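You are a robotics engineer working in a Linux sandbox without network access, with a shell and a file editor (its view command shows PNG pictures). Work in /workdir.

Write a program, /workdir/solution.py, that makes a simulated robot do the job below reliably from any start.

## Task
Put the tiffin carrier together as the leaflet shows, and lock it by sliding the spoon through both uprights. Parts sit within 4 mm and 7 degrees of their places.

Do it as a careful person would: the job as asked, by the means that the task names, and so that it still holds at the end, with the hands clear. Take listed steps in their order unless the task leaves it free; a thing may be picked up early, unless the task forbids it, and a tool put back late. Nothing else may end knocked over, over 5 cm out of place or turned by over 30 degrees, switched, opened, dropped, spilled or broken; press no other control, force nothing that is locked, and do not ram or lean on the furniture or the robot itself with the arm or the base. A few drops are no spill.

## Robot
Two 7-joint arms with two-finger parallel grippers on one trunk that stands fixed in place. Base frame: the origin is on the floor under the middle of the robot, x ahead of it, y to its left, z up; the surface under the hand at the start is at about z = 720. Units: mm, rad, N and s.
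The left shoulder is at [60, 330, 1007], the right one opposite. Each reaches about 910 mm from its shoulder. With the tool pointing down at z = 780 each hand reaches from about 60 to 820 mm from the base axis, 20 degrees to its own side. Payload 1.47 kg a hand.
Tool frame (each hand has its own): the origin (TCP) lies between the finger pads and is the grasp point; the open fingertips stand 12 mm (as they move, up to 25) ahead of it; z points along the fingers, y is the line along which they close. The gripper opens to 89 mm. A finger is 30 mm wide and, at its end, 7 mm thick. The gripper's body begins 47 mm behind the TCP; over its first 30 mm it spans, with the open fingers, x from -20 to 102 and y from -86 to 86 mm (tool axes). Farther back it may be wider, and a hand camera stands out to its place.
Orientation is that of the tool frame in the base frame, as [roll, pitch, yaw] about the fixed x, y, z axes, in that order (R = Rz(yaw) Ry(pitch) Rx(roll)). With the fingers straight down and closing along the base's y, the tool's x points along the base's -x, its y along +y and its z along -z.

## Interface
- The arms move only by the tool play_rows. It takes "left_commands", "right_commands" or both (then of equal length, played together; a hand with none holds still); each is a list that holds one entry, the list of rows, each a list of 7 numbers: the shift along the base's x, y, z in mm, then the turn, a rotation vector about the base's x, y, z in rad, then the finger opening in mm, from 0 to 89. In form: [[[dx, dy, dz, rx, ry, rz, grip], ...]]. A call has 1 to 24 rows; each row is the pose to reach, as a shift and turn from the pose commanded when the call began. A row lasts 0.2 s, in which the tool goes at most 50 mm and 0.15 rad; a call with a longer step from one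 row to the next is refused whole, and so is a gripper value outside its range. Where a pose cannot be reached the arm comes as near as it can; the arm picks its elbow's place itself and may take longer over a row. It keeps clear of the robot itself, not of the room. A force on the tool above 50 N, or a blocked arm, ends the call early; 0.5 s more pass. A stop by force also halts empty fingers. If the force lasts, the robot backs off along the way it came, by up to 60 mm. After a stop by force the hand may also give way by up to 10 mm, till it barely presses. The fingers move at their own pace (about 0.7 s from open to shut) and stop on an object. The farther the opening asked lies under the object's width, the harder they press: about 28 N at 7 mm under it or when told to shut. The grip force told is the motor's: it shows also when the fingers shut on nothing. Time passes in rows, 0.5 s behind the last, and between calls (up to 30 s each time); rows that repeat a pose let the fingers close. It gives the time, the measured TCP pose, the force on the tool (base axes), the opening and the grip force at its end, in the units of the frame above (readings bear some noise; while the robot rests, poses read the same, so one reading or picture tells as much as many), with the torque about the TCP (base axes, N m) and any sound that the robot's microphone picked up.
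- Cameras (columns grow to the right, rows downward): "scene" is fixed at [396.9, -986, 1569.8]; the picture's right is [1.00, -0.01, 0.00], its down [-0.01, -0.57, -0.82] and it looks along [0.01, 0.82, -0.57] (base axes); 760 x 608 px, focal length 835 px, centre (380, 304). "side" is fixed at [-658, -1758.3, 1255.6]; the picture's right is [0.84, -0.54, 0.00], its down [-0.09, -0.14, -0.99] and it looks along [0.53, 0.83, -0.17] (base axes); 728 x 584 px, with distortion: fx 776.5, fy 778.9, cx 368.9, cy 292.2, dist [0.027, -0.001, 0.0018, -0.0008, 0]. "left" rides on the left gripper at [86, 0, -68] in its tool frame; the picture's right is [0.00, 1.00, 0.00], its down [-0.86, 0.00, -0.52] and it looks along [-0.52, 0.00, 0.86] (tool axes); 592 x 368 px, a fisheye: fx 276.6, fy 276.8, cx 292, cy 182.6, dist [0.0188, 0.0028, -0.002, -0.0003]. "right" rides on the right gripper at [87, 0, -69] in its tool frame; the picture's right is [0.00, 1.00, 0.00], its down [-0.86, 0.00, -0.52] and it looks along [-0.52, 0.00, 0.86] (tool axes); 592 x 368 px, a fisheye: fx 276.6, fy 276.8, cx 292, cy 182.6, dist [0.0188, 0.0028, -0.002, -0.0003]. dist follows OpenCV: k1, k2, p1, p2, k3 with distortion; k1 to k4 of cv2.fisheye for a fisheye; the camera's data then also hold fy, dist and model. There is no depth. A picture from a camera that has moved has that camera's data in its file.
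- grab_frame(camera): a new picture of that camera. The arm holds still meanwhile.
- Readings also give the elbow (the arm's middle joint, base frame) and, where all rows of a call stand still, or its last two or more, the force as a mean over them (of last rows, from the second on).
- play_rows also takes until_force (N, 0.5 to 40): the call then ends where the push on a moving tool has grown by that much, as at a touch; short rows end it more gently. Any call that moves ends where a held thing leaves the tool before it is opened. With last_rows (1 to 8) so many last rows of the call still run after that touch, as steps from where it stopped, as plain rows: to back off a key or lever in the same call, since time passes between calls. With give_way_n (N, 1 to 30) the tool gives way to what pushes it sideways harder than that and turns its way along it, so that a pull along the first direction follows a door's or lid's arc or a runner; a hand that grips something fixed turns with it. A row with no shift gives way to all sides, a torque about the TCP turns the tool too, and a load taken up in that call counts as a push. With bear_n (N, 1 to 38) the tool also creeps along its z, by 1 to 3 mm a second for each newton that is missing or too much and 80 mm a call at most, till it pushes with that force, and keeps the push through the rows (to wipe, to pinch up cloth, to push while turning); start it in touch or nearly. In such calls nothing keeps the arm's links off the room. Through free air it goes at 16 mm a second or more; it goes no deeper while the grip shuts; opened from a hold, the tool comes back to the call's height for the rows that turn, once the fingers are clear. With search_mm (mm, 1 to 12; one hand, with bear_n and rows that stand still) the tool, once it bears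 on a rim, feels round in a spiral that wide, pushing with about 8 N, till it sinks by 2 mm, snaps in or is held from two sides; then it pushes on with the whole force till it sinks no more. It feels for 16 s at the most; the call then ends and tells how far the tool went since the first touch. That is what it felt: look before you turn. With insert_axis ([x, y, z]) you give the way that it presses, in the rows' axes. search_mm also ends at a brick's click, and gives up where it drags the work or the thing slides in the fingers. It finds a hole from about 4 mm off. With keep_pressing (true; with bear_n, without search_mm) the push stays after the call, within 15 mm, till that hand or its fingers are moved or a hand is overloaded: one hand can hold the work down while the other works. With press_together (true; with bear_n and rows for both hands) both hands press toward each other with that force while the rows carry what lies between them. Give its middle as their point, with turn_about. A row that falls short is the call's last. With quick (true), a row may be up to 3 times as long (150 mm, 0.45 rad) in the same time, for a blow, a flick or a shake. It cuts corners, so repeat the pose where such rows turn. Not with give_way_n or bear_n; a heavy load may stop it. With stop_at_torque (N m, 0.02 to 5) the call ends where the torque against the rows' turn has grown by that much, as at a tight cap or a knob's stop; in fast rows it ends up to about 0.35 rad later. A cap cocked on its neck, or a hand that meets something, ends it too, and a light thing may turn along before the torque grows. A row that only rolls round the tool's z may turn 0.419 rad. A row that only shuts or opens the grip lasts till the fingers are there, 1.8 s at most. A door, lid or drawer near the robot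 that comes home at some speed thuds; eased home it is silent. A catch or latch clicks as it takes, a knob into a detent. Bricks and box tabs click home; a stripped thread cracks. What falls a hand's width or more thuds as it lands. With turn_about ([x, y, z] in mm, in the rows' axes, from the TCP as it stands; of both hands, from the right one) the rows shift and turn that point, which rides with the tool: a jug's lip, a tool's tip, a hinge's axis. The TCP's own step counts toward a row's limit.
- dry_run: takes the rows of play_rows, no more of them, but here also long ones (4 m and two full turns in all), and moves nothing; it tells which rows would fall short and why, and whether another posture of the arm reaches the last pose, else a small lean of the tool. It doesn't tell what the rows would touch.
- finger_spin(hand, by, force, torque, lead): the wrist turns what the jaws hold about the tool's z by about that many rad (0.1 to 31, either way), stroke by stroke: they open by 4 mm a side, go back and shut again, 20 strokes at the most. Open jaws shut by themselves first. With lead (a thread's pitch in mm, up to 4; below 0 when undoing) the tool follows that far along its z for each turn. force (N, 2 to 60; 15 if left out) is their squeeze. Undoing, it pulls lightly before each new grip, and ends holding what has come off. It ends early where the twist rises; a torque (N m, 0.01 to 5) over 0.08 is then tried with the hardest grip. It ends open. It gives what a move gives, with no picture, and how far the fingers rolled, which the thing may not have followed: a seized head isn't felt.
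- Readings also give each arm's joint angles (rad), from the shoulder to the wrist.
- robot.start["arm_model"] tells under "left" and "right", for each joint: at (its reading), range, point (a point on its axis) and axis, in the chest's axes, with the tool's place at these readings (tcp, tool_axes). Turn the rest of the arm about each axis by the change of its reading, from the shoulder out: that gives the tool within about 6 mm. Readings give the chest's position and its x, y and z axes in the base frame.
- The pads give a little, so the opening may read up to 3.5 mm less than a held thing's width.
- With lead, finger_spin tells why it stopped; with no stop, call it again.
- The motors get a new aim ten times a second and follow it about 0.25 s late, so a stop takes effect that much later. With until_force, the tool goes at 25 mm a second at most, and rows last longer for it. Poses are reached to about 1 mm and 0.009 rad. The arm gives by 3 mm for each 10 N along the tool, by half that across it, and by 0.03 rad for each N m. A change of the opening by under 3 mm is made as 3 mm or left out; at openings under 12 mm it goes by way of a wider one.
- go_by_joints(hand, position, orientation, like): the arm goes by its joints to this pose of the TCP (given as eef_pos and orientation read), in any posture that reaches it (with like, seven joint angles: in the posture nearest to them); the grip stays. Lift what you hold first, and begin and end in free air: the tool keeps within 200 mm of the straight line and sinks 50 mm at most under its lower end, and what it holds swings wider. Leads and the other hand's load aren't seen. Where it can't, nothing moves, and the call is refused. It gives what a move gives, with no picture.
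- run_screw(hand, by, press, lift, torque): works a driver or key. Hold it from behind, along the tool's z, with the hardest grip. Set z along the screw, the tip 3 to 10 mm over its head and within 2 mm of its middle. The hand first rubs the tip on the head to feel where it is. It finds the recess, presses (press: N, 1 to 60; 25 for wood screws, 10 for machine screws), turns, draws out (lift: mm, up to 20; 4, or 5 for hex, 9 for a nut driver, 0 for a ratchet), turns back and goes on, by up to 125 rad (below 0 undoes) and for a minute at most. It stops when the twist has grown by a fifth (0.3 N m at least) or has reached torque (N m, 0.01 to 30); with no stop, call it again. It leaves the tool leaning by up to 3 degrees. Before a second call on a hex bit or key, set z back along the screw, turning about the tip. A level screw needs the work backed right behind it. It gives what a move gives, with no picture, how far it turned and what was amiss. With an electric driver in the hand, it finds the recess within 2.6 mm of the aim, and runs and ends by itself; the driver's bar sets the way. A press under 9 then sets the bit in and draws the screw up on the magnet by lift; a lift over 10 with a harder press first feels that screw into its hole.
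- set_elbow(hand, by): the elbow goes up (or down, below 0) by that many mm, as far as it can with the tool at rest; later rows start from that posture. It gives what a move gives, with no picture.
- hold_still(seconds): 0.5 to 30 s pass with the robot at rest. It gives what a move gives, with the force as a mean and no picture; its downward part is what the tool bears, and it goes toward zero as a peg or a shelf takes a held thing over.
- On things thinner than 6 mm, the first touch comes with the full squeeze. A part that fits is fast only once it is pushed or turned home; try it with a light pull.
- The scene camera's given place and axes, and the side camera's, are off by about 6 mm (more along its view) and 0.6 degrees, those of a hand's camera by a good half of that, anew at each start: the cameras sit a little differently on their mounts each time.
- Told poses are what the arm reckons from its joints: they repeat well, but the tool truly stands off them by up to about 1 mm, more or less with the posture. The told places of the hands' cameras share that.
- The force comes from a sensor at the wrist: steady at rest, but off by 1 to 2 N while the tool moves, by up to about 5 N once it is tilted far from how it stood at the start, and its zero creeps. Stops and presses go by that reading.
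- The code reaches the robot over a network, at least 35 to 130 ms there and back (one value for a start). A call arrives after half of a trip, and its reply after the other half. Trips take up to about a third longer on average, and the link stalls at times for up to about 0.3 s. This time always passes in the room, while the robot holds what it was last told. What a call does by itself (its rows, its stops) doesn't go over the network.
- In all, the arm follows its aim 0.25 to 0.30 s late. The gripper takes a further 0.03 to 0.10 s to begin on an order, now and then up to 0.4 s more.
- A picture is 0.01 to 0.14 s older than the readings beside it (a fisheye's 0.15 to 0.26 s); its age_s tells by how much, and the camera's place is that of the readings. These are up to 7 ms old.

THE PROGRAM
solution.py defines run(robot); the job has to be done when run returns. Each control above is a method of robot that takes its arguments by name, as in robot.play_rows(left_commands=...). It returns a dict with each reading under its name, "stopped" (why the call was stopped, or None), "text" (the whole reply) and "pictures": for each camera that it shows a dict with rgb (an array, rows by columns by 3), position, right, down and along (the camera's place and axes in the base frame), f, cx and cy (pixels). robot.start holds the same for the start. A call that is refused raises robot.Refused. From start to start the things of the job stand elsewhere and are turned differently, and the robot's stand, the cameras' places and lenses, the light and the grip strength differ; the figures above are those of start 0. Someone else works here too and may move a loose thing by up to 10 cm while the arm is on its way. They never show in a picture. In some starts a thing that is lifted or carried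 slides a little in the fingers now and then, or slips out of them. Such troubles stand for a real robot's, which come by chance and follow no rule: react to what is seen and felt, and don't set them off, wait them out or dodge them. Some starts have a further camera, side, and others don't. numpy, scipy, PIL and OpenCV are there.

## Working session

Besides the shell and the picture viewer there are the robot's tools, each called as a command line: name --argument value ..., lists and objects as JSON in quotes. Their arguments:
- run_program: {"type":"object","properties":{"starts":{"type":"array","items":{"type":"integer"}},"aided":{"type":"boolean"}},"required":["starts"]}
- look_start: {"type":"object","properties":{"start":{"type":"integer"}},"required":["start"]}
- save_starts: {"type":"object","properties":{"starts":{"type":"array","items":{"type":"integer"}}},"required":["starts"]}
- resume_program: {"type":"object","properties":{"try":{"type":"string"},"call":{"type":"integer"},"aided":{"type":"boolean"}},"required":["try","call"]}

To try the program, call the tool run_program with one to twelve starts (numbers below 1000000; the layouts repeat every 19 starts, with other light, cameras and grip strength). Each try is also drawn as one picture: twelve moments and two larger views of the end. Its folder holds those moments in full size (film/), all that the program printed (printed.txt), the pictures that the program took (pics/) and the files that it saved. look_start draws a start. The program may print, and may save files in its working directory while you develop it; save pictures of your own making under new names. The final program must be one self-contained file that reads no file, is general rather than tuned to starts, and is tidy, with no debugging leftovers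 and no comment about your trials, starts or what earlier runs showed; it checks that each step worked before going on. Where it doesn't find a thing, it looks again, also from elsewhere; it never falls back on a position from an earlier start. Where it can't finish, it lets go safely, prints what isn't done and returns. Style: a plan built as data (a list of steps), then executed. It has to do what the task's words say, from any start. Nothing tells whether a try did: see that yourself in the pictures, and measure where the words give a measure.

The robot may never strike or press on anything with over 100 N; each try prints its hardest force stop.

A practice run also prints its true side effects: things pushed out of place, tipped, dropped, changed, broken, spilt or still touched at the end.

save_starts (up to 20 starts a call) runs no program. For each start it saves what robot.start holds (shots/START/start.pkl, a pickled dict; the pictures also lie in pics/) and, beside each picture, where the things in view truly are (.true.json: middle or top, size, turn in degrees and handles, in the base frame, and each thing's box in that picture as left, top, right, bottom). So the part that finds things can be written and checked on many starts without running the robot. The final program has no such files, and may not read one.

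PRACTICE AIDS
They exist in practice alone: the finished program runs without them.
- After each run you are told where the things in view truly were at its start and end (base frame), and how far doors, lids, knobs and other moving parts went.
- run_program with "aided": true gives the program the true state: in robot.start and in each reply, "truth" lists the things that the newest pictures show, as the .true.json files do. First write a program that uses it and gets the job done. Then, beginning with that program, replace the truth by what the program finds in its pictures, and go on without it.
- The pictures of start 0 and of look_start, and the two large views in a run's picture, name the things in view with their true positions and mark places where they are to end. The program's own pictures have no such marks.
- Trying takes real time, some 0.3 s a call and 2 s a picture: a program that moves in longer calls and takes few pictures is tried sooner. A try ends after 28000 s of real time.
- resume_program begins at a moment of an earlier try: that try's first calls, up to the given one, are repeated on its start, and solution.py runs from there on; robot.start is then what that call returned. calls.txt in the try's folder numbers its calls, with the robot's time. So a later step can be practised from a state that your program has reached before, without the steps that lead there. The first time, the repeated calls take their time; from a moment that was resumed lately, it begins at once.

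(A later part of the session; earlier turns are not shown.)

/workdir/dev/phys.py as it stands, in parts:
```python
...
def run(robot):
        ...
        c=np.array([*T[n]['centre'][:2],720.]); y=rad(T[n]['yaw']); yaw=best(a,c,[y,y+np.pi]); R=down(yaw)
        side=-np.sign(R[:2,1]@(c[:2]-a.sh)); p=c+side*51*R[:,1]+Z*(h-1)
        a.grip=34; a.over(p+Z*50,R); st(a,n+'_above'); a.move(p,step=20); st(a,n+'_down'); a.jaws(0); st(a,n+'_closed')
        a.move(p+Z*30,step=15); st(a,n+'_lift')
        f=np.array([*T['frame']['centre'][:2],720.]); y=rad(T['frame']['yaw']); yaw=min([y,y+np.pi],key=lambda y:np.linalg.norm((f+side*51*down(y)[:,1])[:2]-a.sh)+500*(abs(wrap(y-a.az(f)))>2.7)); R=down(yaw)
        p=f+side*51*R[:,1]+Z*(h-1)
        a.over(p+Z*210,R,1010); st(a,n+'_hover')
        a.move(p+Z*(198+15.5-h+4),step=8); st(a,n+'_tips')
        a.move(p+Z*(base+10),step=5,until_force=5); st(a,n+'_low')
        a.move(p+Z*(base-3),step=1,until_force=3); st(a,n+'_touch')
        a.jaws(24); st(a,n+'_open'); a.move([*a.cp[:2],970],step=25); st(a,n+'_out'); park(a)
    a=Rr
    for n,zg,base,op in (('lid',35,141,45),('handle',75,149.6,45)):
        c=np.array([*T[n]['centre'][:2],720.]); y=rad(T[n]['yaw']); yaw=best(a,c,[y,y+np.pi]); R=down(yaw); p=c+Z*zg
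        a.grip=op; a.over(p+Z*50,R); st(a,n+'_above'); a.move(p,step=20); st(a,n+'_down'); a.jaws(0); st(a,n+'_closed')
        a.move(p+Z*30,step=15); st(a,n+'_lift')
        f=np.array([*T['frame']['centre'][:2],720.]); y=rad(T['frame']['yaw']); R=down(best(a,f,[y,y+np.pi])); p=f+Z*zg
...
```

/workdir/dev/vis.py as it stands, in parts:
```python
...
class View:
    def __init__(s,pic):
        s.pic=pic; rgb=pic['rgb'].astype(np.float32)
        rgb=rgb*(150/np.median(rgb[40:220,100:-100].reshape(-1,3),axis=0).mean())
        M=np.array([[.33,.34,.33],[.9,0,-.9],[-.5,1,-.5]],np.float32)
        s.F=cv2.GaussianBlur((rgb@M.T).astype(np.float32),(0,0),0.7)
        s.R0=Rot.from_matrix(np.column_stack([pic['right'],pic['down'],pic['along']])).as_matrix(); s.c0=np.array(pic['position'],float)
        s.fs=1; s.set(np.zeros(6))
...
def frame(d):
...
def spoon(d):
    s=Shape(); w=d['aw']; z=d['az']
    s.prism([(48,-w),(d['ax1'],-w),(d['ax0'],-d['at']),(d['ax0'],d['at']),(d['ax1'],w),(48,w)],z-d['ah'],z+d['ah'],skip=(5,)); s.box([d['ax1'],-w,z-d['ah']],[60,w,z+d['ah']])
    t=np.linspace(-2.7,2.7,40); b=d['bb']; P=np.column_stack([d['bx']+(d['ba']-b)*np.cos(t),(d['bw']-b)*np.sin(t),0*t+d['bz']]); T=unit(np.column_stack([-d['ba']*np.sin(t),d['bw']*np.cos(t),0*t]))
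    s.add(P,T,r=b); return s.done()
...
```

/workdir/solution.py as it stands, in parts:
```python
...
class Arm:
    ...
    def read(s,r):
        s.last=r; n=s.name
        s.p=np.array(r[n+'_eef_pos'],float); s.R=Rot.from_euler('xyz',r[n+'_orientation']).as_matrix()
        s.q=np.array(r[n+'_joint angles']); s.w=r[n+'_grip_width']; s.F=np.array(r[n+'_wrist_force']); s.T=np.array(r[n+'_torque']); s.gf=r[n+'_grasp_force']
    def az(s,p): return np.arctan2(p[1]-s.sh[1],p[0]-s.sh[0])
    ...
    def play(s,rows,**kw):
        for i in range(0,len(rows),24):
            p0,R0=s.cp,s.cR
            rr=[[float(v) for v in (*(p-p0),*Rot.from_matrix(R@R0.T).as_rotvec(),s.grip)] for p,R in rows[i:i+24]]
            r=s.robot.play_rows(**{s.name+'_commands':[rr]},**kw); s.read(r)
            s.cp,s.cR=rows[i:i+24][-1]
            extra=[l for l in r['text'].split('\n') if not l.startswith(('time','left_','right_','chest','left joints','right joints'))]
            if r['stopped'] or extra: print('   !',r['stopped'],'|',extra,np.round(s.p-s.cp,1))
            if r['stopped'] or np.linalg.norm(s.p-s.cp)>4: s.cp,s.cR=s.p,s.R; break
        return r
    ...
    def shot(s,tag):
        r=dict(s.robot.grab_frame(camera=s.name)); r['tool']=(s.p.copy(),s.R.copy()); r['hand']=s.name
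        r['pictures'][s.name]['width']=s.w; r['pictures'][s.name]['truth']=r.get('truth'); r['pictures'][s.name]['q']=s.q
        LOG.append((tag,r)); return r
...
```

View /tmp/a.png

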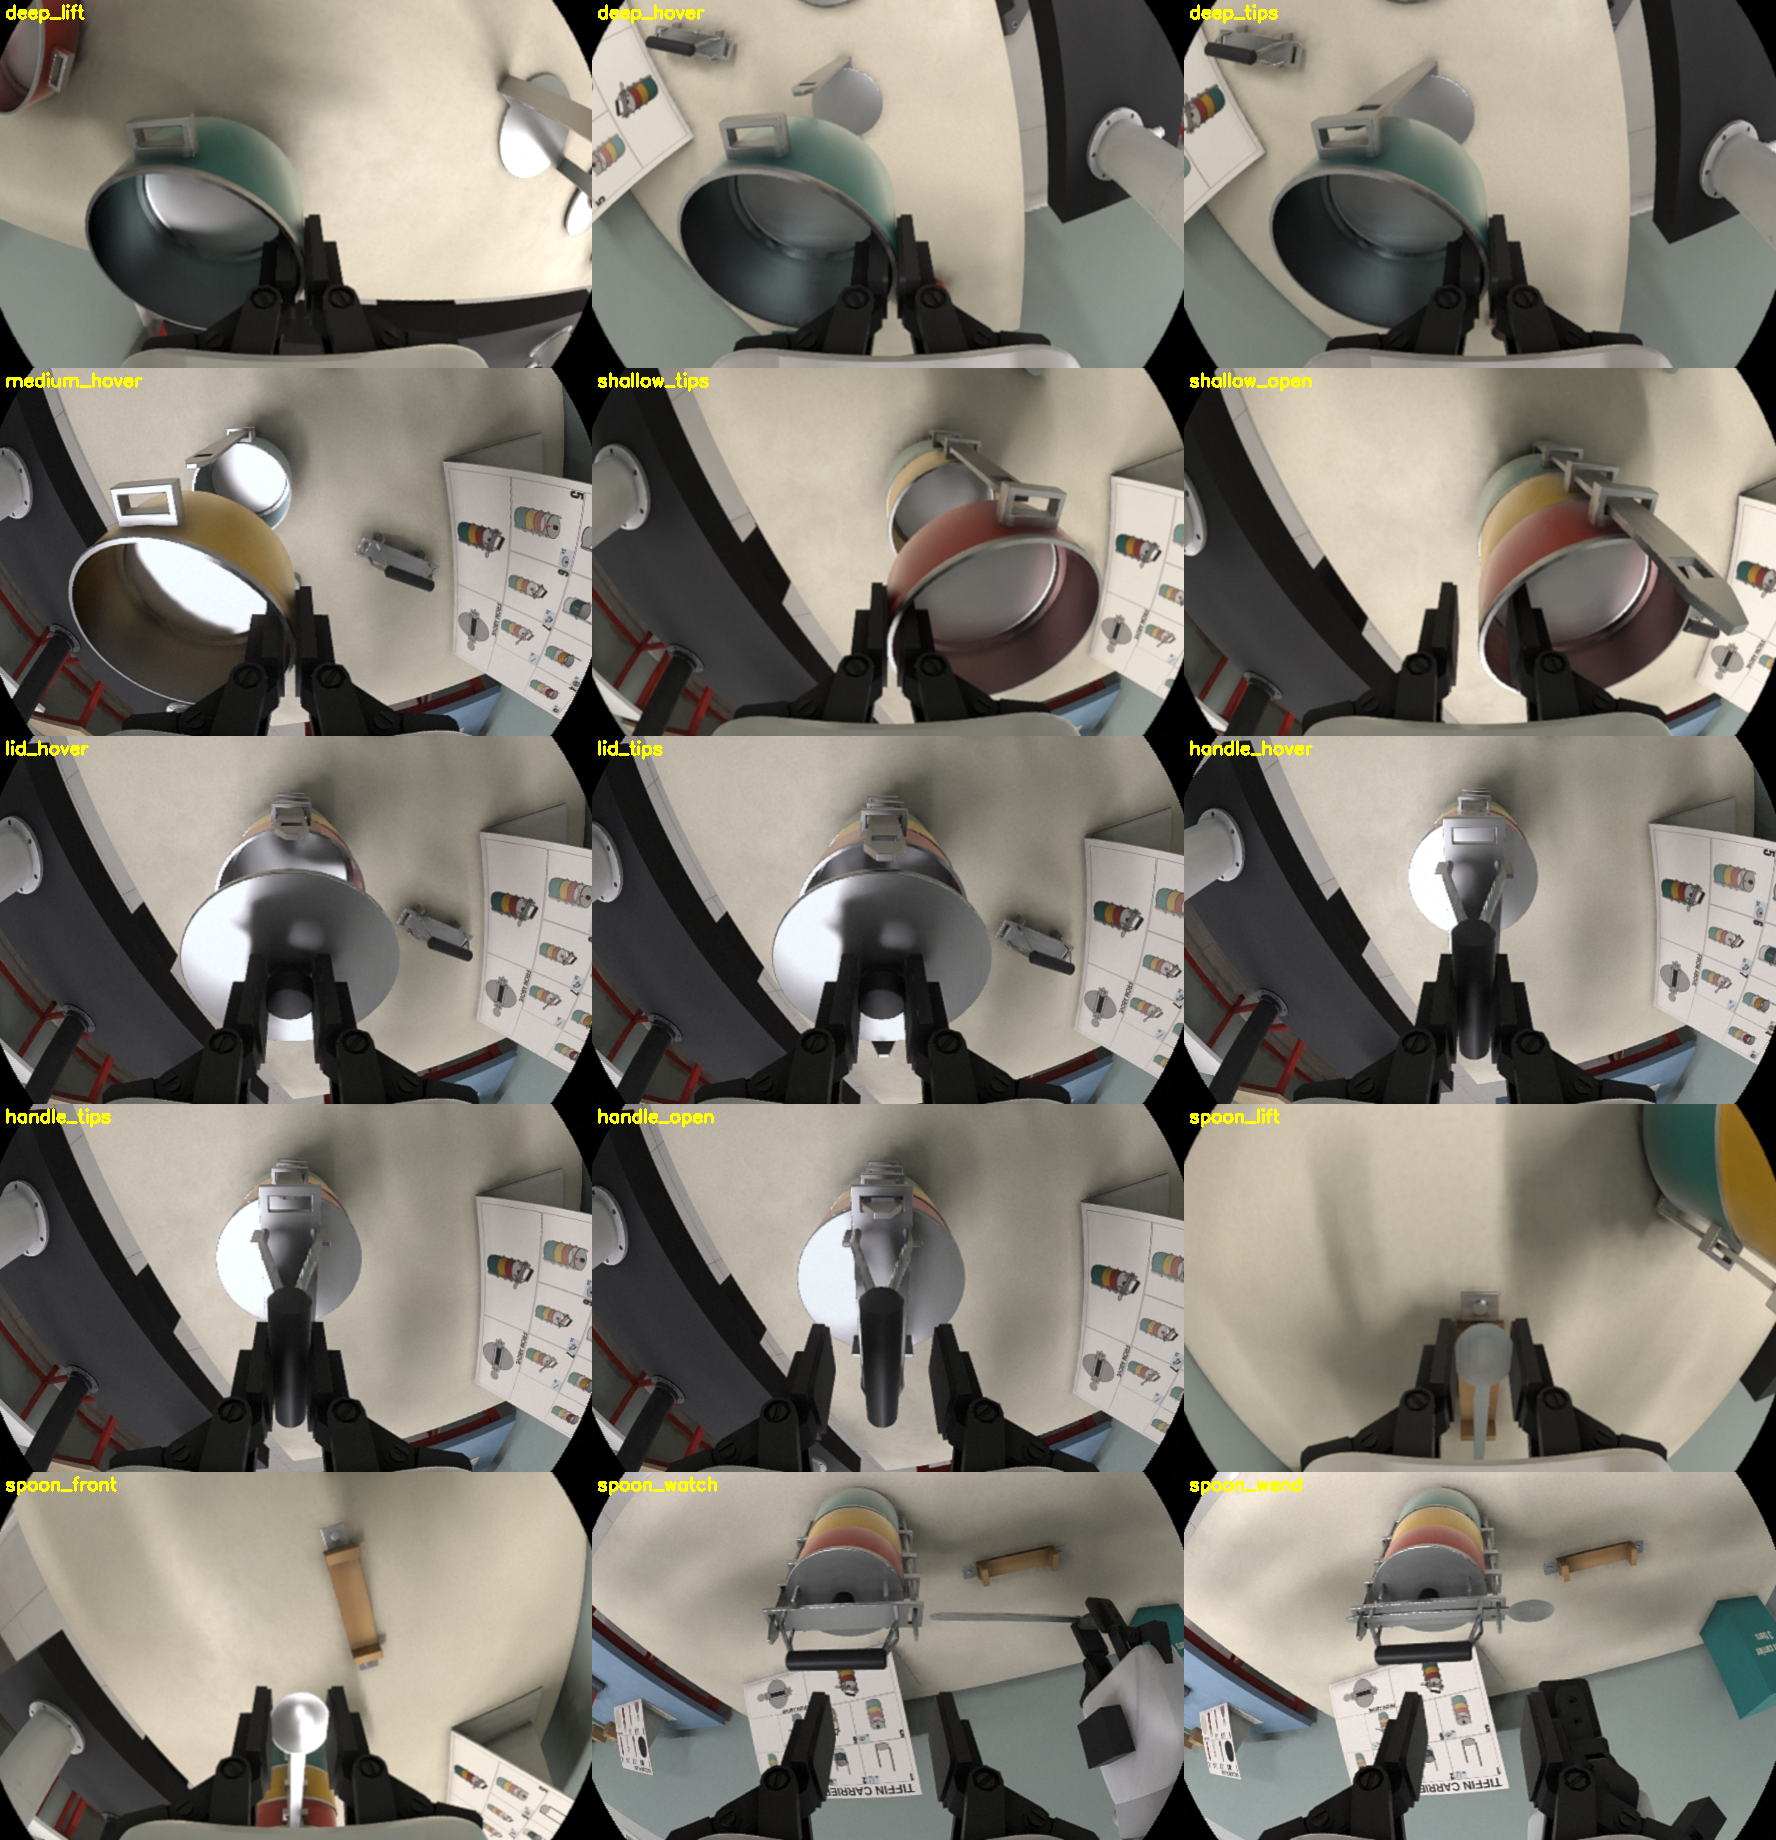

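```bash
cd /workdir
mkdir -p src; cat > src/a_geometry.py <<'EOF'
"""Assemble a three-tier tiffin carrier and lock it with its spoon.

PLAN lists the leaflet's steps. Every part is found by fitting an edge model of
it to pictures of the hand cameras, which calibrate themselves on the fingers and
the parts. One arm works at a time. A part's pose in the fingers is measured anew
at each stage of its way, and each step is checked before the next one begins.

Units are mm, rad and N. A pose is a 4 x 4 matrix.
"""
import itertools
from dataclasses import dataclass

import cv2
import numpy as np
from numpy.linalg import inv, norm
from scipy.spatial.transform import Rotation

TABLE = 720.0                           # height of the table top
UP = np.array([0.0, 0.0, 1.0])


class Setback(Exception):
    """Something went otherwise than planned; the step may be tried again."""


# ---------------------------------------------------------------- geometry

def unit(v):
    return v / (norm(v, axis=-1, keepdims=True) + 1e-12)


def wrap(angle, period=2 * np.pi):
    return (angle + period / 2) % period - period / 2


def pose(shift=(0, 0, 0), turn=(0, 0, 0)):
    T = np.eye(4)
    T[:3, :3] = Rotation.from_rotvec(turn).as_matrix()
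    T[:3, 3] = shift
    return T


def level(position, yaw=0.0):
    return pose(position, (0, 0, yaw))


def pointing_down(position, yaw, lean=0.0):
    """Tool pose with the camera's side toward yaw; lean tips the fingers toward that side."""
    return level(position, yaw) @ pose(turn=(np.pi, 0, 0)) @ pose(turn=(0, lean, 0))


def apply(T, points):
    return points @ T[:3, :3].T + T[:3, 3]


def rotvec(R):
    return Rotation.from_matrix(R[:3, :3]).as_rotvec()


def yaw_of(T):
    return np.arctan2(T[1, 0], T[0, 0])


def tilt_of(T):
    return np.arccos(np.clip(T[2, 2], -1, 1))


def raised(T, height):
    return pose(height * UP) @ T


def at_height(T, z):
    return raised(T, z - T[2, 3])


def gap(A, B):
    return norm(A[:3, 3] - B[:3, 3])


def nudged(T, step):
    """T shifted by step[:3] and turned about its own origin by step[3:], in base axes."""
    out = pose(T[:3, 3] + step[:3], step[3:])
    out[:3, :3] = out[:3, :3] @ T[:3, :3]
    return out


def difference(A, B):
    """The step that nudges B onto A."""
    return np.r_[A[:3, 3] - B[:3, 3], rotvec(A[:3, :3] @ B[:3, :3].T)]


# ---------------------------------------------------------------- edge models

class Shape:
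    """A thing's edges, as sample points, and the simple solids that hide what lies behind it.

    A sample has a point, a tangent and either the normals of the two faces that meet
    there or, on a round body, the radius by which the outline stands off the point.
    Key samples are those that tell how the thing is turned.
    """

    def __init__(self, spacing=2.0):
        self.spacing = spacing
        self.key = False
        self.samples = np.zeros((0, 14))
        self.solids = np.zeros((0, 9))

    def add(self, points, tangents, face_a=0, face_b=0, radius=0):
        rows = np.zeros((len(points), 14))
        rows[:, 0:3], rows[:, 3:6], rows[:, 6:9], rows[:, 9:12] = points, tangents, face_a, face_b
        rows[:, 12], rows[:, 13] = radius, self.key
        self.samples = np.vstack([self.samples, rows])

    def line(self, a, b, face_a=0, face_b=0, radius=0):
        a, b = np.array(a, float), np.array(b, float)
        count = max(1, int(norm(b - a) / self.spacing - 0.3))
        self.add(np.linspace(a, b, count + 2)[1:-1], unit(b - a), face_a, face_b, radius)

    def rod(self, a, b, radius):
        self.line(a, b, radius=radius)
        self.line(a, b, radius=-radius)

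    def ring(self, radius, z, facing=1, outward=1):
        angles = np.linspace(0, 2 * np.pi, int(12 + 1.6 * radius), endpoint=False)
        out = np.column_stack([np.cos(angles), np.sin(angles), 0 * angles])
        self.add(radius * out + z * UP, np.cross(UP, out), outward * out, facing * UP)

    def plate(self, corners, low, high, axes=(0, 1, 2), skip=(), hole=False):
        """The edges of both faces of a convex polygon that is extruded from low to high."""
        basis, corners = np.eye(3)[list(axes)], np.array(corners, float)
        for i, (a, b) in enumerate(zip(corners, np.roll(corners, -1, 0))):
            if i in skip:
                continue
            side = unit(np.array([b[1] - a[1], a[0] - b[0]]))
            side *= np.sign(side @ (a - corners.mean(0))) * (-1 if hole else 1)
            for h, facing in ((low, np.sign(low - high)), (high, np.sign(high - low))):
                self.line(np.r_[a, h] @ basis, np.r_[b, h] @ basis, np.r_[side, 0] @ basis, facing * basis[2])

    def slotted(self, outer, slot, low, high, axes=(0, 1, 2), skip=(3,)):
        """A strip with a slot in it; outer and slot are (start, end, half width)."""
        for (a, b, w), hole in ((outer, False), (slot, True)):
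            self.plate([(a, -w), (b, -w), (b, w), (a, w)], low, high, axes, () if hole else skip, hole)
        basis, (a, b, w) = np.eye(3)[list(axes)], outer
        for u0, u1, v0, v1 in ((a, slot[0], -w, w), (slot[1], b, -w, w), (a, b, slot[2], w), (a, b, -w, -slot[2])):
            self.box(np.array([u0, v0, low]) @ basis, np.array([u1, v1, high]) @ basis)

    def box(self, a, b, rounded=(0, 0, 0)):
        """A solid box, or a cylinder that is round across the two axes marked in rounded."""
        self.solids = np.vstack([self.solids, np.r_[np.minimum(a, b) + 0.15, np.maximum(a, b) - 0.15, rounded]])

    def drum(self, radius, low, high):
        self.box((-radius, -radius, low), (radius, radius, high), (1, 1, 0))

    def hides(self, points, eye):
        """Which points have one of the solids between them and the eye (own frame)."""
        hidden = np.zeros(len(points), bool)
        ray = eye - points
        ray[np.abs(ray) < 1e-9] = 1e-9
        low, high, rounded = self.solids[:, 0:3], self.solids[:, 3:6], self.solids[:, 6:9]
        near = np.flatnonzero(np.less(*self.crossing(points, ray, low.min(0), high.max(0))))
        p, d = points[near, None], ray[near, None]
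        enter, leave = self.crossing(p, d, low, high)
        p, d = (p - (low + high) / 2) * 2 * rounded / (high - low), d * 2 * rounded / (high - low)
        closest = np.clip(-(p * d).sum(-1) / ((d * d).sum(-1) + 1e-12), enter, np.maximum(enter, leave))
        hidden[near] = ((enter < leave) & (norm(p + closest[..., None] * d, axis=-1) < 1)).any(1)
        return hidden

    @staticmethod
    def crossing(start, ray, low, high):
        a, b = (low - start) / ray, (high - start) / ray
        return (np.maximum(np.minimum(a, b).max(-1), 0.4 / norm(ray, axis=-1)),
                np.minimum(np.maximum(a, b).min(-1), 1))

    def outline(self, eye):
        """Points, tangents, weights and key marks of the edges that the eye sees (own frame)."""
        s = self.samples
        toward = unit(eye - s[:, 0:3])
        a, b = (s[:, 6:9] * toward).sum(1), (s[:, 9:12] * toward).sum(1)
        points = s[:, 0:3] + s[:, 12:13] * unit(np.cross(s[:, 3:6], toward))
        weights = np.where((s[:, 12] != 0) | (a * b < 0), 1.0, np.where(a > 0, 0.3, 0.0))
        shown = np.flatnonzero(weights)
        if len(self.solids):
            shown = shown[~self.hides(points[shown], eye)]
        return points[shown], s[shown, 3:6], weights[shown], s[shown, 13] > 0

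    def bulk(self, spacing=12.0):
        """Points that fill the solids, for judging clearance."""
        clouds = []
        for solid in self.solids:
            low, high, rounded = solid[0:3], solid[3:6], solid[6:9]
            axes = [np.linspace(-1, 1, 2 + int(size / spacing)) for size in high - low]
            cloud = np.stack(np.meshgrid(*axes), -1).reshape(-1, 3)
            cloud /= 1 + rounded * (np.maximum(norm(cloud * rounded, axis=1, keepdims=True), 1) - 1)
            clouds.append((low + high) / 2 + cloud * (high - low) / 2)
        return np.vstack(clouds)


# A part's origin is the middle of its foot; x runs through its slots, or toward the spoon's bowl.
UPRIGHT_X, UPRIGHT_TOP, HOLE_Z = 59.5, 198.0, 177.0
BOWL_X, SPOON_TIP_X = 71.7, -94.0


def frame_shape():
    s = Shape()
    s.ring(45.9, 3.4)
    s.ring(45.9, 0, facing=-1)
    s.drum(45.9, 0, 3.4)
    for k in (-1, 1):
        inner, outer, w = k * 58.2, k * 60.9, 7.85
        s.key = False
        s.plate([(k * 47, -w), (inner, -w), (inner, w), (k * 47, w)], 0, 3.4, skip=(1, 3))
        s.box((k * 40, -w, 0), (inner, w, 3.4))
        s.key = True
        s.slotted((2, 185.9, w), (172.3, 181.7, 5.3), inner, outer, (2, 1, 0), skip=(1, 3))
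        s.plate([(185.9, -w), (197.9, -2.9), (197.9, 2.9), (185.9, w)], inner, outer, (2, 1, 0), skip=(3,))
        s.box((inner, -4, 185.9), (outer, 4, 197.9))
    return s


def tin_shape(height):
    s = Shape()
    s.ring(51.9, height)
    s.ring(49.85, height, outward=-1)
    s.ring(51.9, height - 3.5, facing=-1)
    s.ring(51.9, 6.7, facing=-1)
    s.rod((0, 0, 6), (0, 0, height - 5), 51.9)
    s.drum(51.9, 6.7, height - 0.4)
    s.key = True
    for k in (-1, 1):
        s.slotted((k * 52, k * 66, 12.4), (k * 55.9, k * 63.2, 9.65), height - 15.6, height - 9.3)
    return s


def lid_shape():
    s = Shape()
    s.ring(52.6, 8.6)
    s.ring(52.6, 7, facing=-1)
    s.drum(52.6, 7, 8.6)
    s.key = True
    s.ring(10.5, 25)
    s.ring(8.5, 8.6, facing=-1)
    s.rod((0, 0, 17), (0, 0, 25), 10.5)
    s.drum(10.5, 16, 25)
    s.drum(8.5, 8.6, 16)
    return s


def handle_shape():
    s = Shape()
    angles = np.arange(24) * np.pi / 12
    out = np.column_stack([0 * angles, np.cos(angles), np.sin(angles)])
    s.rod((-35, 0, 65.1), (35, 0, 65.1), 7.6)
    s.box((-37.7, -7.6, 57.5), (37.7, 7.6, 72.7), (0, 1, 1))
    for k in (-1, 1):
        s.key = False
        s.add(6.8 * out + (k * 37.7, 0, 65.1), np.cross((1, 0, 0), out), out, (k, 0, 0))
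        s.plate([(0, -14.2), (k * 48, -14.2), (k * 48, 14.2), (0, 14.2)], 20.5, 22.5, skip=(1, 3))
        s.box((0, -14.2, 20.5), (k * 48, 14.2, 22.5))
        s.box((k * 36.5, -20, 0), (k * 39.5, 20, 20.5))
        s.key = True
        s.slotted((k * 48, k * 67.9, 14.2), (k * 55.9, k * 63.3, 9.6), 20.5, 22.5)
    return s


def spoon_shape():
    """The origin lies on the shaft's axis."""
    s = Shape()
    s.plate([(49, -3.9), (-78, -3.9), (-78, 3.9), (49, 3.9)], -1, 1, skip=(1, 3))
    s.box((-86, -3.9, -1), (52, 3.9, 1))
    s.box((BOWL_X - 19, -12, -4), (BOWL_X + 19, 12, 0), (1, 1, 0))
    s.key = True
    angles = np.linspace(-2.7, 2.7, 40)
    c, n = np.cos(angles), np.sin(angles)
    s.add(np.column_stack([BOWL_X + 21 * c, 14.1 * n, 1 + 0 * c]),
          unit(np.column_stack([-21 * n, 14.1 * c, 0 * c])), radius=0.01)
    s.spacing = 0.8
    s.plate([(-78, -3.9), (-86, -3.9), (SPOON_TIP_X, -2.2), (SPOON_TIP_X, 2.2), (-86, 3.9), (-78, 3.9)],
            -1, 1, skip=(5,))
    return s


def finger_tip(opening):
    """How far the fingertips stand ahead of the TCP."""
    return np.interp(opening, (0, 20, 50, 70, 89), (23.8, 24.8, 22.8, 18.7, 12.0))


def hand_shape(opening, camera=False):
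    """The gripper's solids in the tool frame."""
    s, half, tip = Shape(), opening / 2, finger_tip(opening)
    for k in (-1, 1):
        s.box((-17, k * (half - 0.5), tip - 14), (16, k * (half + 8.5), tip))
        s.box((-17, k * (half - 0.5), tip - 48), (16, k * (half + 15), tip - 12))
        s.box((-17, k * min(half - 1, 12), -50), (17, k * (half + 24), tip - 36))
        s.box((-17, k * half, -62), (17, k * (half + 44), tip - 48))
    s.box((-26, -58, -80), (26, 58, -44))
    if camera:
        s.box((-40, -60, -190), (40, 60, -75))
        s.box((-75, -28, -160), (-40, 28, -80))
        s.box((68, -18, -100), (104, 18, -47))
        s.box((40, -12, -150), (90, 12, -80))
    return s


def open_fingers_shape():
    """Straight outlines of the fully open fingers, as the hand's own camera sees them."""
    s = Shape(1.0)
    for k in (-1, 1):
        for a, b in (((-12, 45.5, 12.23), (11, 45.5, 12.23)), ((-16.58, 45.5, 10), (-16.58, 45.5, -18)),
                     ((14.82, 52.25, 9.7), (14.82, 52.25, -0.3)), ((14.82, 48, 10.68), (14.82, 52, 10.68))):
            s.line(np.multiply(a, (1, k, 1)), np.multiply(b, (1, k, 1)), radius=1e-6)
    return s
EOF
cat > src/b_vision.py <<'EOF'


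# ---------------------------------------------------------------- pictures

class Camera:
    """A hand's fisheye camera at one pose of the tool."""

    def __init__(self, hand, tool):
        self.hand, self.tool = hand, tool
        self.own = [(hand_shape(hand.opening), tool)]           # what rides along and blocks the view
        self.load = [(hand.held.shape, tool @ hand.hold)] if hand.held else []

    @property
    def pose(self):
        return self.tool @ self.hand.mount

    def project(self, points):
        lens, T = self.hand.lens, self.pose
        p = (points - T[:3, 3]) @ T[:3, :3]
        r = np.hypot(p[..., 0], p[..., 1]) + 1e-9
        angle = np.minimum(np.arctan2(r, p[..., 2]), 1.5)
        scale = angle * np.polyval(np.r_[lens["dist"][::-1], 1], angle * angle) / r
        return p[..., :2] * scale[..., None] * (lens["f"], lens["fy"]) + (lens["cx"], lens["cy"])

    def sees(self, points, blockers=()):
        """Which points lie in the picture, with none of the blockers (shape, pose) before them."""
        lens, pixels = self.hand.lens, self.project(points)
        seen = ((pixels > 3) & (pixels < np.subtract(lens["rgb"].shape[1::-1], 4))).all(1)
        seen &= norm(pixels - (lens["cx"], lens["cy"]), axis=1) < 1.04 * lens["f"]
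        for shape, T in blockers:
            back = inv(T)
            seen[seen] = ~shape.hides(apply(back, points[seen]), apply(back, self.pose[:3, 3]))
        return seen


class View(Camera):
    """A picture, kept as brightness and two colour contrasts."""

    CHANNELS = np.array([[0.33, 0.34, 0.33], [0.9, 0, -0.9], [-0.5, 1, -0.5]])

    def __init__(self, hand, rgb):
        super().__init__(hand, hand.tool)
        self.rgb = rgb
        pixels = rgb[10:230:4, 60:-60:4].reshape(-1, 3)
        self.table_colour = np.median(pixels[pixels.sum(1) >= np.median(pixels.sum(1))], axis=0) + 1
        contrasts = (rgb * (165 / self.table_colour.mean())) @ self.CHANNELS.T
        self.image = cv2.GaussianBlur(contrasts.astype(np.float32), (0, 0), 0.7)

    def sample(self, pixels, how=cv2.INTER_LINEAR):
        return cv2.remap(self.image, pixels.astype(np.float32), None, how, borderMode=cv2.BORDER_REPLICATE)

    def nearest_edges(self, pixels, normals, reach):
        """Offset along each normal of the likeliest edge, and its strength from 0 to 1."""
        span = np.ceil(2.5 * reach + 1.5)
        steps = np.arange(-span, span + 0.1, 0.5)
        across = pixels[:, None] + steps[:, None] * normals[:, None]
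        along = (normals[:, ::-1] * (1, -1))[:, None]
        before, middle, after = (self.sample(across + k * along, cv2.INTER_CUBIC) for k in (-1.2, 0, 1.2))
        profile = (before + middle + after) / 3
        slope = norm(profile[:, 2:] - profile[:, :-2], axis=2)
        sideways = norm(after - before, axis=2)[:, 2:-2] / 2.4
        a, b, c, steps = slope[:, :-2], slope[:, 1:-1], slope[:, 2:], steps[2:-2]
        strength = ((b >= a) & (b > c)) * b * b / (b * b + 16 + 4 * sideways * sideways)
        best = np.arange(len(pixels)), (strength * np.exp(-0.5 * (steps / reach) ** 2)).argmax(1)
        a, b, c = a[best], b[best], c[best]
        return steps[best[1]] + np.clip(0.25 * (a - c) / (a - 2 * b + c - 1e-9), -0.25, 0.25), strength[best]


class Match:
    """A shape's visible edges at one pose, each paired with an edge of the picture."""

    def __init__(self, shape, T, view, reach, blockers):
        eye = view.pose[:3, 3]
        points, tangents, weights, key = shape.outline(apply(inv(T), eye))
        points = apply(T, points)
        seen = view.sees(points, blockers)
        self.points, self.weights, self.key = points[seen], weights[seen], key[seen]
        self.offsets = self.trust = self.agreement = np.zeros(0)
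        self.slopes = np.zeros((0, 3))
        if not seen.any():
            return
        self.pixels = view.project(self.points)
        motion = np.stack([view.project(self.points + 0.01 * axis) - self.pixels for axis in np.eye(3)], 1) / 0.01
        along = np.einsum("nij,ni->nj", motion, tangents[seen] @ T[:3, :3].T)
        normals = unit(along[:, ::-1] * (1, -1))
        self.weights = self.weights * np.minimum(norm(along, axis=1), 1.5) / 1.5
        self.slopes = np.einsum("nij,nj->ni", motion, normals)
        self.offsets, strength = view.nearest_edges(self.pixels, normals, reach)
        self.trust = self.weights * strength / (1 + (self.offsets / (0.7 * reach)) ** 2)
        self.agreement = self.weights * strength * np.exp(-0.5 * (self.offsets / reach) ** 2)

    def jacobian(self, centre):
        """Pixels per shift of the points and per turn about centre."""
        return np.hstack([self.slopes, np.cross(self.points - centre, self.slopes)])


@dataclass
class Fit:
    pose: np.ndarray
    score: float                        # share of the visible edges that the pictures confirm
    key_score: float                    # the same for the key edges
    seen: float                         # how much of the edges is in view

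    @property
    def merit(self):
        return (self.score + self.key_score) / 2


def rate(shape, T, views, blockers, reach=1.0):
    matches = [Match(shape, T, view, reach, blockers(view)) for view in views]
    weights, agreement, key = (np.concatenate([getattr(m, name) for m in matches])
                               for name in ("weights", "agreement", "key"))
    return Fit(T, agreement.sum() / (weights.sum() + 3), agreement[key].sum() / (weights[key].sum() + 1),
               weights.sum())


def fit(shape, start, views, blockers, spread, reaches=(3, 2, 1.5, 1, 1, 1)):
    """Move the shape onto the pictures' edges; spread says how far each coordinate may stray."""
    T, prior = start, np.diag(1 / np.square(spread))
    for reach in reaches:
        H, b = prior.copy(), prior @ difference(start, T)
        for view in views:
            match = Match(shape, T, view, reach, blockers(view))
            J = match.jacobian(T[:3, 3])
            H += J.T @ (J * match.trust[:, None]) / reach ** 2
            b += J.T @ (match.trust * match.offsets) / reach ** 2
        T = nudged(T, np.linalg.solve(H, b))
    return rate(shape, T, views, blockers)


def calibrate(hand, views, sightings, reaches):
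    """Correct the hand's camera mount by its open fingers and by things that stand still.

    A sighting is (shape, pose, blockers); the thing's place and yaw are left free.
    """
    fingers, free = open_fingers_shape(), [0, 1, 5]
    prior = np.diag(1 / np.square([5, 5, 8, 0.007, 0.007, 0.007]))

    def mount_jacobian(match, view):
        return -match.jacobian(view.pose[:3, 3]) @ np.kron(np.eye(2), view.pose[:3, :3])

    for reach in reaches:
        error = inv(hand.told_mount) @ hand.mount
        H, b = prior.copy(), -prior @ difference(error, np.eye(4))
        for view in views:
            match = Match(fingers, view.tool, view, reach, ())
            J, trust = mount_jacobian(match, view), match.trust / len(views) / reach ** 2
            H += J.T @ (J * trust[:, None])
            b += J.T @ (trust * match.offsets)
        for shape, T, blockers in sightings:
            T = fit(shape, T, views, blockers, ON_TABLE, (2, reach)).pose
            joint_H, joint_b = np.diag([0] * 6 + [0.01, 0.01, 10]), np.zeros(9)
            for view in views:
                match = Match(shape, T, view, reach, blockers(view))
                J = np.hstack([mount_jacobian(match, view), match.jacobian(T[:3, 3])[:, free]])
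                joint_H += 0.1 * J.T @ (J * match.trust[:, None])
                joint_b += 0.1 * J.T @ (match.trust * match.offsets)
            coupling = joint_H[:6, 6:] @ inv(joint_H[6:, 6:])
            H += joint_H[:6, :6] - coupling @ joint_H[6:, :6]
            b += joint_b[:6] - coupling @ joint_b[6:]
        step = np.linalg.solve(H, b)
        hand.mount = hand.mount @ pose(step[:3], step[3:])


ON_TABLE = (8, 8, 0.02, 1e-4, 1e-4, 0.15)           # spreads for fit
LOOSE = (6, 6, 6, 0.12, 0.12, 0.15)
GRID, DIRECTIONS = 2.0, 12                          # cell size and edge directions of a search


def edge_maps(views, xs, ys, z):
    """For each edge direction, how much the views agree on an edge at each cell of a level plane."""
    cells = np.stack([*np.meshgrid(xs, ys), np.full((len(ys), len(xs)), z)], -1)
    total, count = np.zeros((DIRECTIONS, len(ys), len(xs)), np.float32), 0.5
    for view in views:
        coarse = cells[::4, ::4]
        rays = view.pose[:3, 3] - coarse
        usable = view.sees(coarse.reshape(-1, 3), view.own + view.load).reshape(coarse.shape[:2])
        usable = (usable * np.clip(4 * (unit(rays)[..., 2] - 0.4), 0, 1)).astype(np.float32)
        usable = cv2.resize(cv2.erode(usable, np.ones((3, 3))), cells.shape[1::-1])
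        flat = view.sample(view.project(cells))
        gx, gy = (cv2.Sobel(flat, cv2.CV_32F, i, 1 - i, scale=0.125) for i in (1, 0))
        xx, yy, xy = (gx * gx).sum(2), (gy * gy).sum(2), (gx * gy).sum(2)
        facing = np.arctan2(2 * xy, xx - yy) / 2
        strength = (xx + yy) / (xx + yy + 25)
        for k in range(DIRECTIONS):
            edge = cv2.dilate(strength * np.cos(facing - k * np.pi / DIRECTIONS) ** 12, np.ones((2, 2)))
            total[k] += usable * (cv2.GaussianBlur(edge, (0, 0), 0.7) - cv2.blur(edge, (13, 13)))
        count = count + usable
    return total / count


def plan_peaks(plan, base, yaws, views, region, count):
    """The poses in region (x0, x1, y0, y1) whose level edges show best in the views.

    plan lists (height above base, points, normals' angles) in the thing's own frame.
    """
    margin = 52
    xs = np.arange(region[0] - margin * GRID, region[1] + margin * GRID, GRID)
    ys = np.arange(region[2] - margin * GRID, region[3] + margin * GRID, GRID)
    maps = [edge_maps(views, xs, ys, base + height) for height, _, _ in plan]
    rows, columns = len(ys) - 2 * margin, len(xs) - 2 * margin
    best, best_yaw = np.full((rows, columns), -np.inf, np.float32), np.zeros((rows, columns))
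    for yaw in yaws:
        total = np.zeros((rows, columns), np.float32)
        for edges, (_, points, normals) in zip(maps, plan):
            cells = np.rint(points @ level((0, 0, 0), yaw)[:2, :2].T / GRID).astype(int) + margin
            bins = np.rint((normals + yaw) * DIRECTIONS / np.pi).astype(int) % DIRECTIONS
            for (i, j), k in zip(cells, bins):
                total += edges[k, j:j + rows, i:i + columns]
        best_yaw[total > best] = yaw
        best = np.maximum(best, total)
    peaks = []
    for _ in range(count):
        j, i = np.unravel_index(best.argmax(), best.shape)
        peaks.append(level((xs[i + margin] - GRID / 2, ys[j + margin] - GRID / 2, base), best_yaw[j, i]))
        best[max(j - 9, 0):j + 10, max(i - 9, 0):i + 10] = -np.inf
    return peaks


def colour_at(points, views):
    """The name of the colour that the views show at the points."""
    shades = []
    for view in views:
        pixels = np.rint(view.project(points[view.sees(points, view.own + view.load)])).astype(int)
        shades.append(np.log((view.rgb[pixels[:, 1], pixels[:, 0]] + 4.0) / view.table_colour))
    shades = np.vstack(shades)
    if not len(shades):
        return None
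    red, green, blue = shades.T
    tints = {"red": red - green - 0.5 * np.abs(green - blue), "green": green - red - 0.08,
             "yellow": 0.8 * (green - blue)}
    name = max(tints, key=lambda tint: np.percentile(tints[tint], 65))
    if np.percentile(tints[name], 65) > 0.14:
        return name
    return "black" if np.median(shades.mean(1)) < -1.0 else "steel"
EOF
cat > src/c_parts.py <<'EOF'


# ---------------------------------------------------------------- the parts

def circle_plan(radius, height):
    angles = np.linspace(0, 2 * np.pi, int(8 + radius), endpoint=False)
    return height, radius * np.column_stack([np.cos(angles), np.sin(angles)]), angles


def bar_plan(start, end, half_width, height):
    along, across = np.arange(start + 2, end, 6.0), np.arange(1 - half_width, half_width, 5.0)
    sides = [(x, k * half_width) for x in along for k in (-1, 1)]
    ends = [(x, y) for x in (start, end) for y in across]
    return height, np.array(sides + ends), np.array([np.pi / 2] * len(sides) + [0] * len(ends))


@dataclass(eq=False)
class Part:
    name: str
    shape: Shape
    plan: list                          # level edges to search for, see plan_peaks
    round_plan: bool                    # whether these look the same at any yaw
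    period: float                       # the turn after which the part looks the same; 0 for any turn
    colour: str = None
    colour_points: np.ndarray = None
    grasps: tuple = ()                  # tool poses in the part's frame
    opening: float = 0.0                # of the fingers on their way to it
    width: tuple = (0, 0)               # range of the opening when it is held
    lies_at: tuple = (0.0,)             # heights of its origin above the table when it lies loose
    pose: np.ndarray = None             # where it was last seen

    def twins(self, T):
        """All poses at which the part would look as it does at T."""
        turns = np.arange(0, 2 * np.pi - 1e-6, self.period or np.pi / 6)
        return [T @ level((0, 0, 0), turn) for turn in turns]


def make_tin(name, height, colour):
    _, rim, _ = circle_plan(51, height)
    wall = np.vstack([np.column_stack([rim, np.full(len(rim), z)]) for z in (height - 20, height - 28)])
    grasps = tuple(pointing_down((0, side * 51, height - 1), 0) for side in (-1, 1))
    return Part(name, tin_shape(height), [circle_plan(50.5, height)], True, np.pi, colour, wall, grasps, 34, (1.5, 12))


def make_parts():
    bowl = circle_plan(21, 1)
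    bowl = 1, bowl[1] * (1, 2 / 3) + (BOWL_X, 0), np.arctan2(1.5 * np.sin(bowl[2]), np.cos(bowl[2]))
    spoon_grasps = tuple(pointing_down((BOWL_X + 2, 0, 1), 0, -np.radians(lean)) @ pose((0, 0, -14))
                         for lean in (14, 9, 24))
    parts = [
        Part("frame", frame_shape(), [circle_plan(46, 3)], True, np.pi),
        make_tin("deep tin", 62, "green"),
        make_tin("medium tin", 52, "yellow"),
        make_tin("shallow tin", 42, "red"),
        Part("lid", lid_shape(), [circle_plan(52.6, 8), circle_plan(10.5, 22)], True, 0, "black",
             np.array([(x, y, 22.0) for x in (-4, 0, 4) for y in (-4, 0, 4)]),
             (pointing_down((0, 0, 35.5), 0),), 46, (16, 25)),
        Part("handle", handle_shape(), [bar_plan(-68, 68, 14, 22), bar_plan(-38, 38, 8, 65)], False, np.pi, "black",
             np.array([(x, 0, 65.0) for x in range(-30, 31, 5)]), (pointing_down((0, 0, 76), 0),), 44, (11, 19)),
        Part("spoon", spoon_shape(), [bar_plan(SPOON_TIP_X, 50, 4, 1), bowl], False, 2 * np.pi,
             grasps=spoon_grasps, opening=46, width=(22, 31), lies_at=(25.6, 3.0)),
    ]
    return {part.name: part for part in parts}


def search(part, base, views, blockers, region, count=4):
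    """The best fit of the part with its origin at height base, or None."""
    yaws = [0.0] if part.round_plan else np.arange(0, part.period, 0.04)
    fits = []
    for T in plan_peaks(part.plan, base, yaws, views, region, count):
        if part.colour and colour_at(apply(T, part.colour_points), views) != part.colour:
            continue
        if part.round_plan and part.period:
            T = best_yaw(part.shape, T, views, blockers)
        fits.append(fit(part.shape, T, views, blockers, ON_TABLE))
    return max(fits, key=lambda f: f.merit, default=None)


def best_yaw(shape, T, views, blockers):
    nearest = sorted((view for view in views if view.sees(T[None, :3, 3])[0]), key=lambda view: gap(view.pose, T))
    turns = [T @ level((0, 0, 0), yaw) for yaw in np.arange(0, np.pi, 0.06)]
    return max(turns, key=lambda turned: rate(shape, turned, nearest[:3] or views, blockers, 2.0).key_score)
EOF
cat > src/d_hand.py <<'EOF'


# ---------------------------------------------------------------- the hands

CARRY_Z = 1005.0                        # the TCP's height at which any load clears the uprights
LONGEST_REACH = 646.0                   # from the shoulder to the wrist


class Hand:
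    """One arm: its readings, its camera's mount, its load and its moves."""

    def __init__(self, robot, name):
        self.robot, self.name = robot, name
        self.side = 1 if name == "left" else -1
        self.shoulder = np.add(robot.start["chest position"], robot.start["arm_model"][name]["point"][0])
        self.read(robot.start)
        self.aim, self.grip = self.tool, self.opening       # as last commanded
        self.held, self.hold = None, None                   # the load and its pose in the tool frame
        self.lens = robot.start["pictures"][name]
        axes = np.column_stack([self.lens[axis] for axis in ("right", "down", "along")])
        self.told_mount = self.mount = inv(self.tool) @ pose(self.lens["position"], rotvec(axes))
        self.rest = pointing_down((300, self.side * 540 + 20, 1060), -self.side * 1.4)

    def read(self, reply):
        turn = Rotation.from_euler("xyz", reply[self.name + "_orientation"]).as_rotvec()
        self.tool = pose(reply[self.name + "_eef_pos"], turn)
        self.opening = reply[self.name + "_grip_width"]
        self.roll = self.side * reply[self.name + "_joint angles"][6]

    def picture(self):
        return View(self, self.robot.grab_frame(camera=self.name)["pictures"][self.name]["rgb"])

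    def bearing(self, T):
        return np.arctan2(*(T[:2, 3] - self.shoulder[:2])[::-1])

    def wrist(self, T):
        back = T[:3, 3] - 247 * T[:3, 2]
        out = back - self.shoulder
        return back - 76 * unit(out - (out @ T[:3, 2]) * T[:3, 2])

    def strain(self, T):
        """How awkward a tool pose is for this arm; infinite if out of reach."""
        reach = norm(self.wrist(T) - self.shoulder)
        if not 135 < reach < LONGEST_REACH:
            return np.inf
        roll = abs(wrap(yaw_of(T) - self.bearing(T)))
        return (max(reach - 590, 0) / 30) ** 2 + (max(230 - reach, 0) / 40) ** 2 + (max(roll - 2.3, 0) / 0.4) ** 2

    def route(self, waypoints, step, turn_step):
        """Tool poses along straight lines through the waypoints; the wrist rolls the way that is free."""
        here, roll, poses = self.aim, self.roll, []
        for there in waypoints:
            yaws = np.array([yaw_of(here), yaw_of(there)])
            tilts = [rotvec(inv(pointing_down((0, 0, 0), yaw)) @ T) for yaw, T in zip(yaws, (here, there))]
            roll += wrap(yaws[0] - self.bearing(here) - roll)
            new_roll = roll + wrap(yaws[1] - self.bearing(there) - roll)
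            if abs(new_roll) > np.pi and abs(wrap(yaws[1] - yaws[0])) + gap(here, there) / 300 > 0.6:
                new_roll = wrap(new_roll)
            turn = new_roll + self.bearing(there) - roll - self.bearing(here)
            count = int(max(1, np.ceil(gap(here, there) / step),
                            np.ceil((abs(turn) + norm(tilts[1] - tilts[0])) / turn_step)))
            for share in np.arange(1, count + 1) / count:
                position = here[:3, 3] + share * (there[:3, 3] - here[:3, 3])
                tilt = tilts[0] + share * (tilts[1] - tilts[0])
                poses.append(pointing_down(position, yaws[0] + share * turn) @ pose(turn=tilt))
            here, roll = there, new_roll
        return poses

    def commands(self, poses):
        rows = [[*map(float, difference(T, self.aim)), float(self.grip)] for T in poses]
        return {self.name + "_commands": [rows]}

    def can_follow(self, waypoints):
        try:
            reply = self.robot.dry_run(**self.commands(self.route(waypoints, 2000, 1.5)[:24]))
        except self.robot.Refused:
            return False
        return "would fall short" not in reply["text"]

    def play(self, poses, **options):
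        """Play up to 24 rows. True if they ran to their end, False after a touch."""
        reply = self.robot.play_rows(**self.commands(poses), **options)
        self.read(reply)
        stop = reply["stopped"] or ""
        short = "out of reach" in reply["text"]
        if stop or short:
            self.aim = self.tool
        else:                           # take up any drift beyond the motors' own coarseness
            error, coarseness = difference(self.tool, poses[-1]), np.repeat([0.6, 0.005], 3)
            self.aim = nudged(poses[-1], error - np.clip(error, -coarseness, coarseness))
        if self.held and ("left the tool" in stop or self.opening < self.held.width[0]):
            name, self.held = self.held.name, None
            raise Setback(f"the {name} has left the fingers")
        if short or (stop and "as was asked" not in stop):
            raise Setback(f"the {self.name} arm did not get there ({stop or 'out of reach'})")
        return not stop

    def go(self, *waypoints, step=None, touch=None):
        """Move through the waypoints and come to rest. With touch (N), False if something was in the way."""
        poses = self.route(waypoints, step or (35 if self.held else 48), 0.11 if self.held else 0.14)
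        poses += poses[-1:]
        options = {"until_force": touch} if touch else {}
        return all(self.play(poses[i:i + 20], **options) for i in range(0, len(poses), 20))

    def over(self, T):
        """Waypoints that lead straight up, across at carrying height and to above T."""
        if norm(T[:2, 3] - self.aim[:2, 3]) < 12 and norm(difference(T, self.aim)[3:]) < 0.2:
            return []
        return [self.within_reach(at_height(here, max(here[2, 3], CARRY_Z))) for here in (self.aim, T)]

    def within_reach(self, T):
        """T, drawn toward the shoulder if it is too far out."""
        inward = np.r_[unit(self.shoulder[:2] - T[:2, 3]), 0]
        while norm(self.wrist(T) - self.shoulder) > LONGEST_REACH and norm(self.shoulder[:2] - T[:2, 3]) > 300:
            T = pose(4 * inward) @ T
        return T

    def travel(self, T):
        self.go(*self.over(T), T)

    def set_grip(self, opening):
        self.grip = opening
        self.play([self.aim] * 2)

    def park(self):
        if gap(self.aim, self.rest) > 20:
            self.travel(self.rest)
EOF
cat > dev/build.sh <<'EOF'
#!/bin/bash
# build.sh [extra files...]
cd /workdir; cat src/*.py "$@" > solution.py
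EOF
chmod +x dev/build.sh
cat > /tmp/exp.py <<'EOF'


SURVEY = {"left": [(400, 430, 225), (520, 330, 120), (480, 130, 290)], "right": [(400, -300, 135), (520, -200, 240), (480, 0, 70)]}
def run(robot):
    import pickle
    hands=[Hand(robot,n) for n in ('left','right')]; log=[]
    hands[1].park()
    for h in hands:
        for x,y,yaw in SURVEY[h.name]:
            T=pointing_down((x,y,1060),np.radians(yaw)); ok=h.can_follow(h.over(T)+[T])
            if not ok: print('dry',ok)
            h.travel(T); v=h.picture(); log.append((h.name,h.tool,v.rgb,h.opening))
        h.park()
    pickle.dump((robot.start,log),open('survey.pkl','wb'))
EOF
dev/build.sh /tmp/exp.py; python3 -c "import solution"
```

```text
(no output)
```

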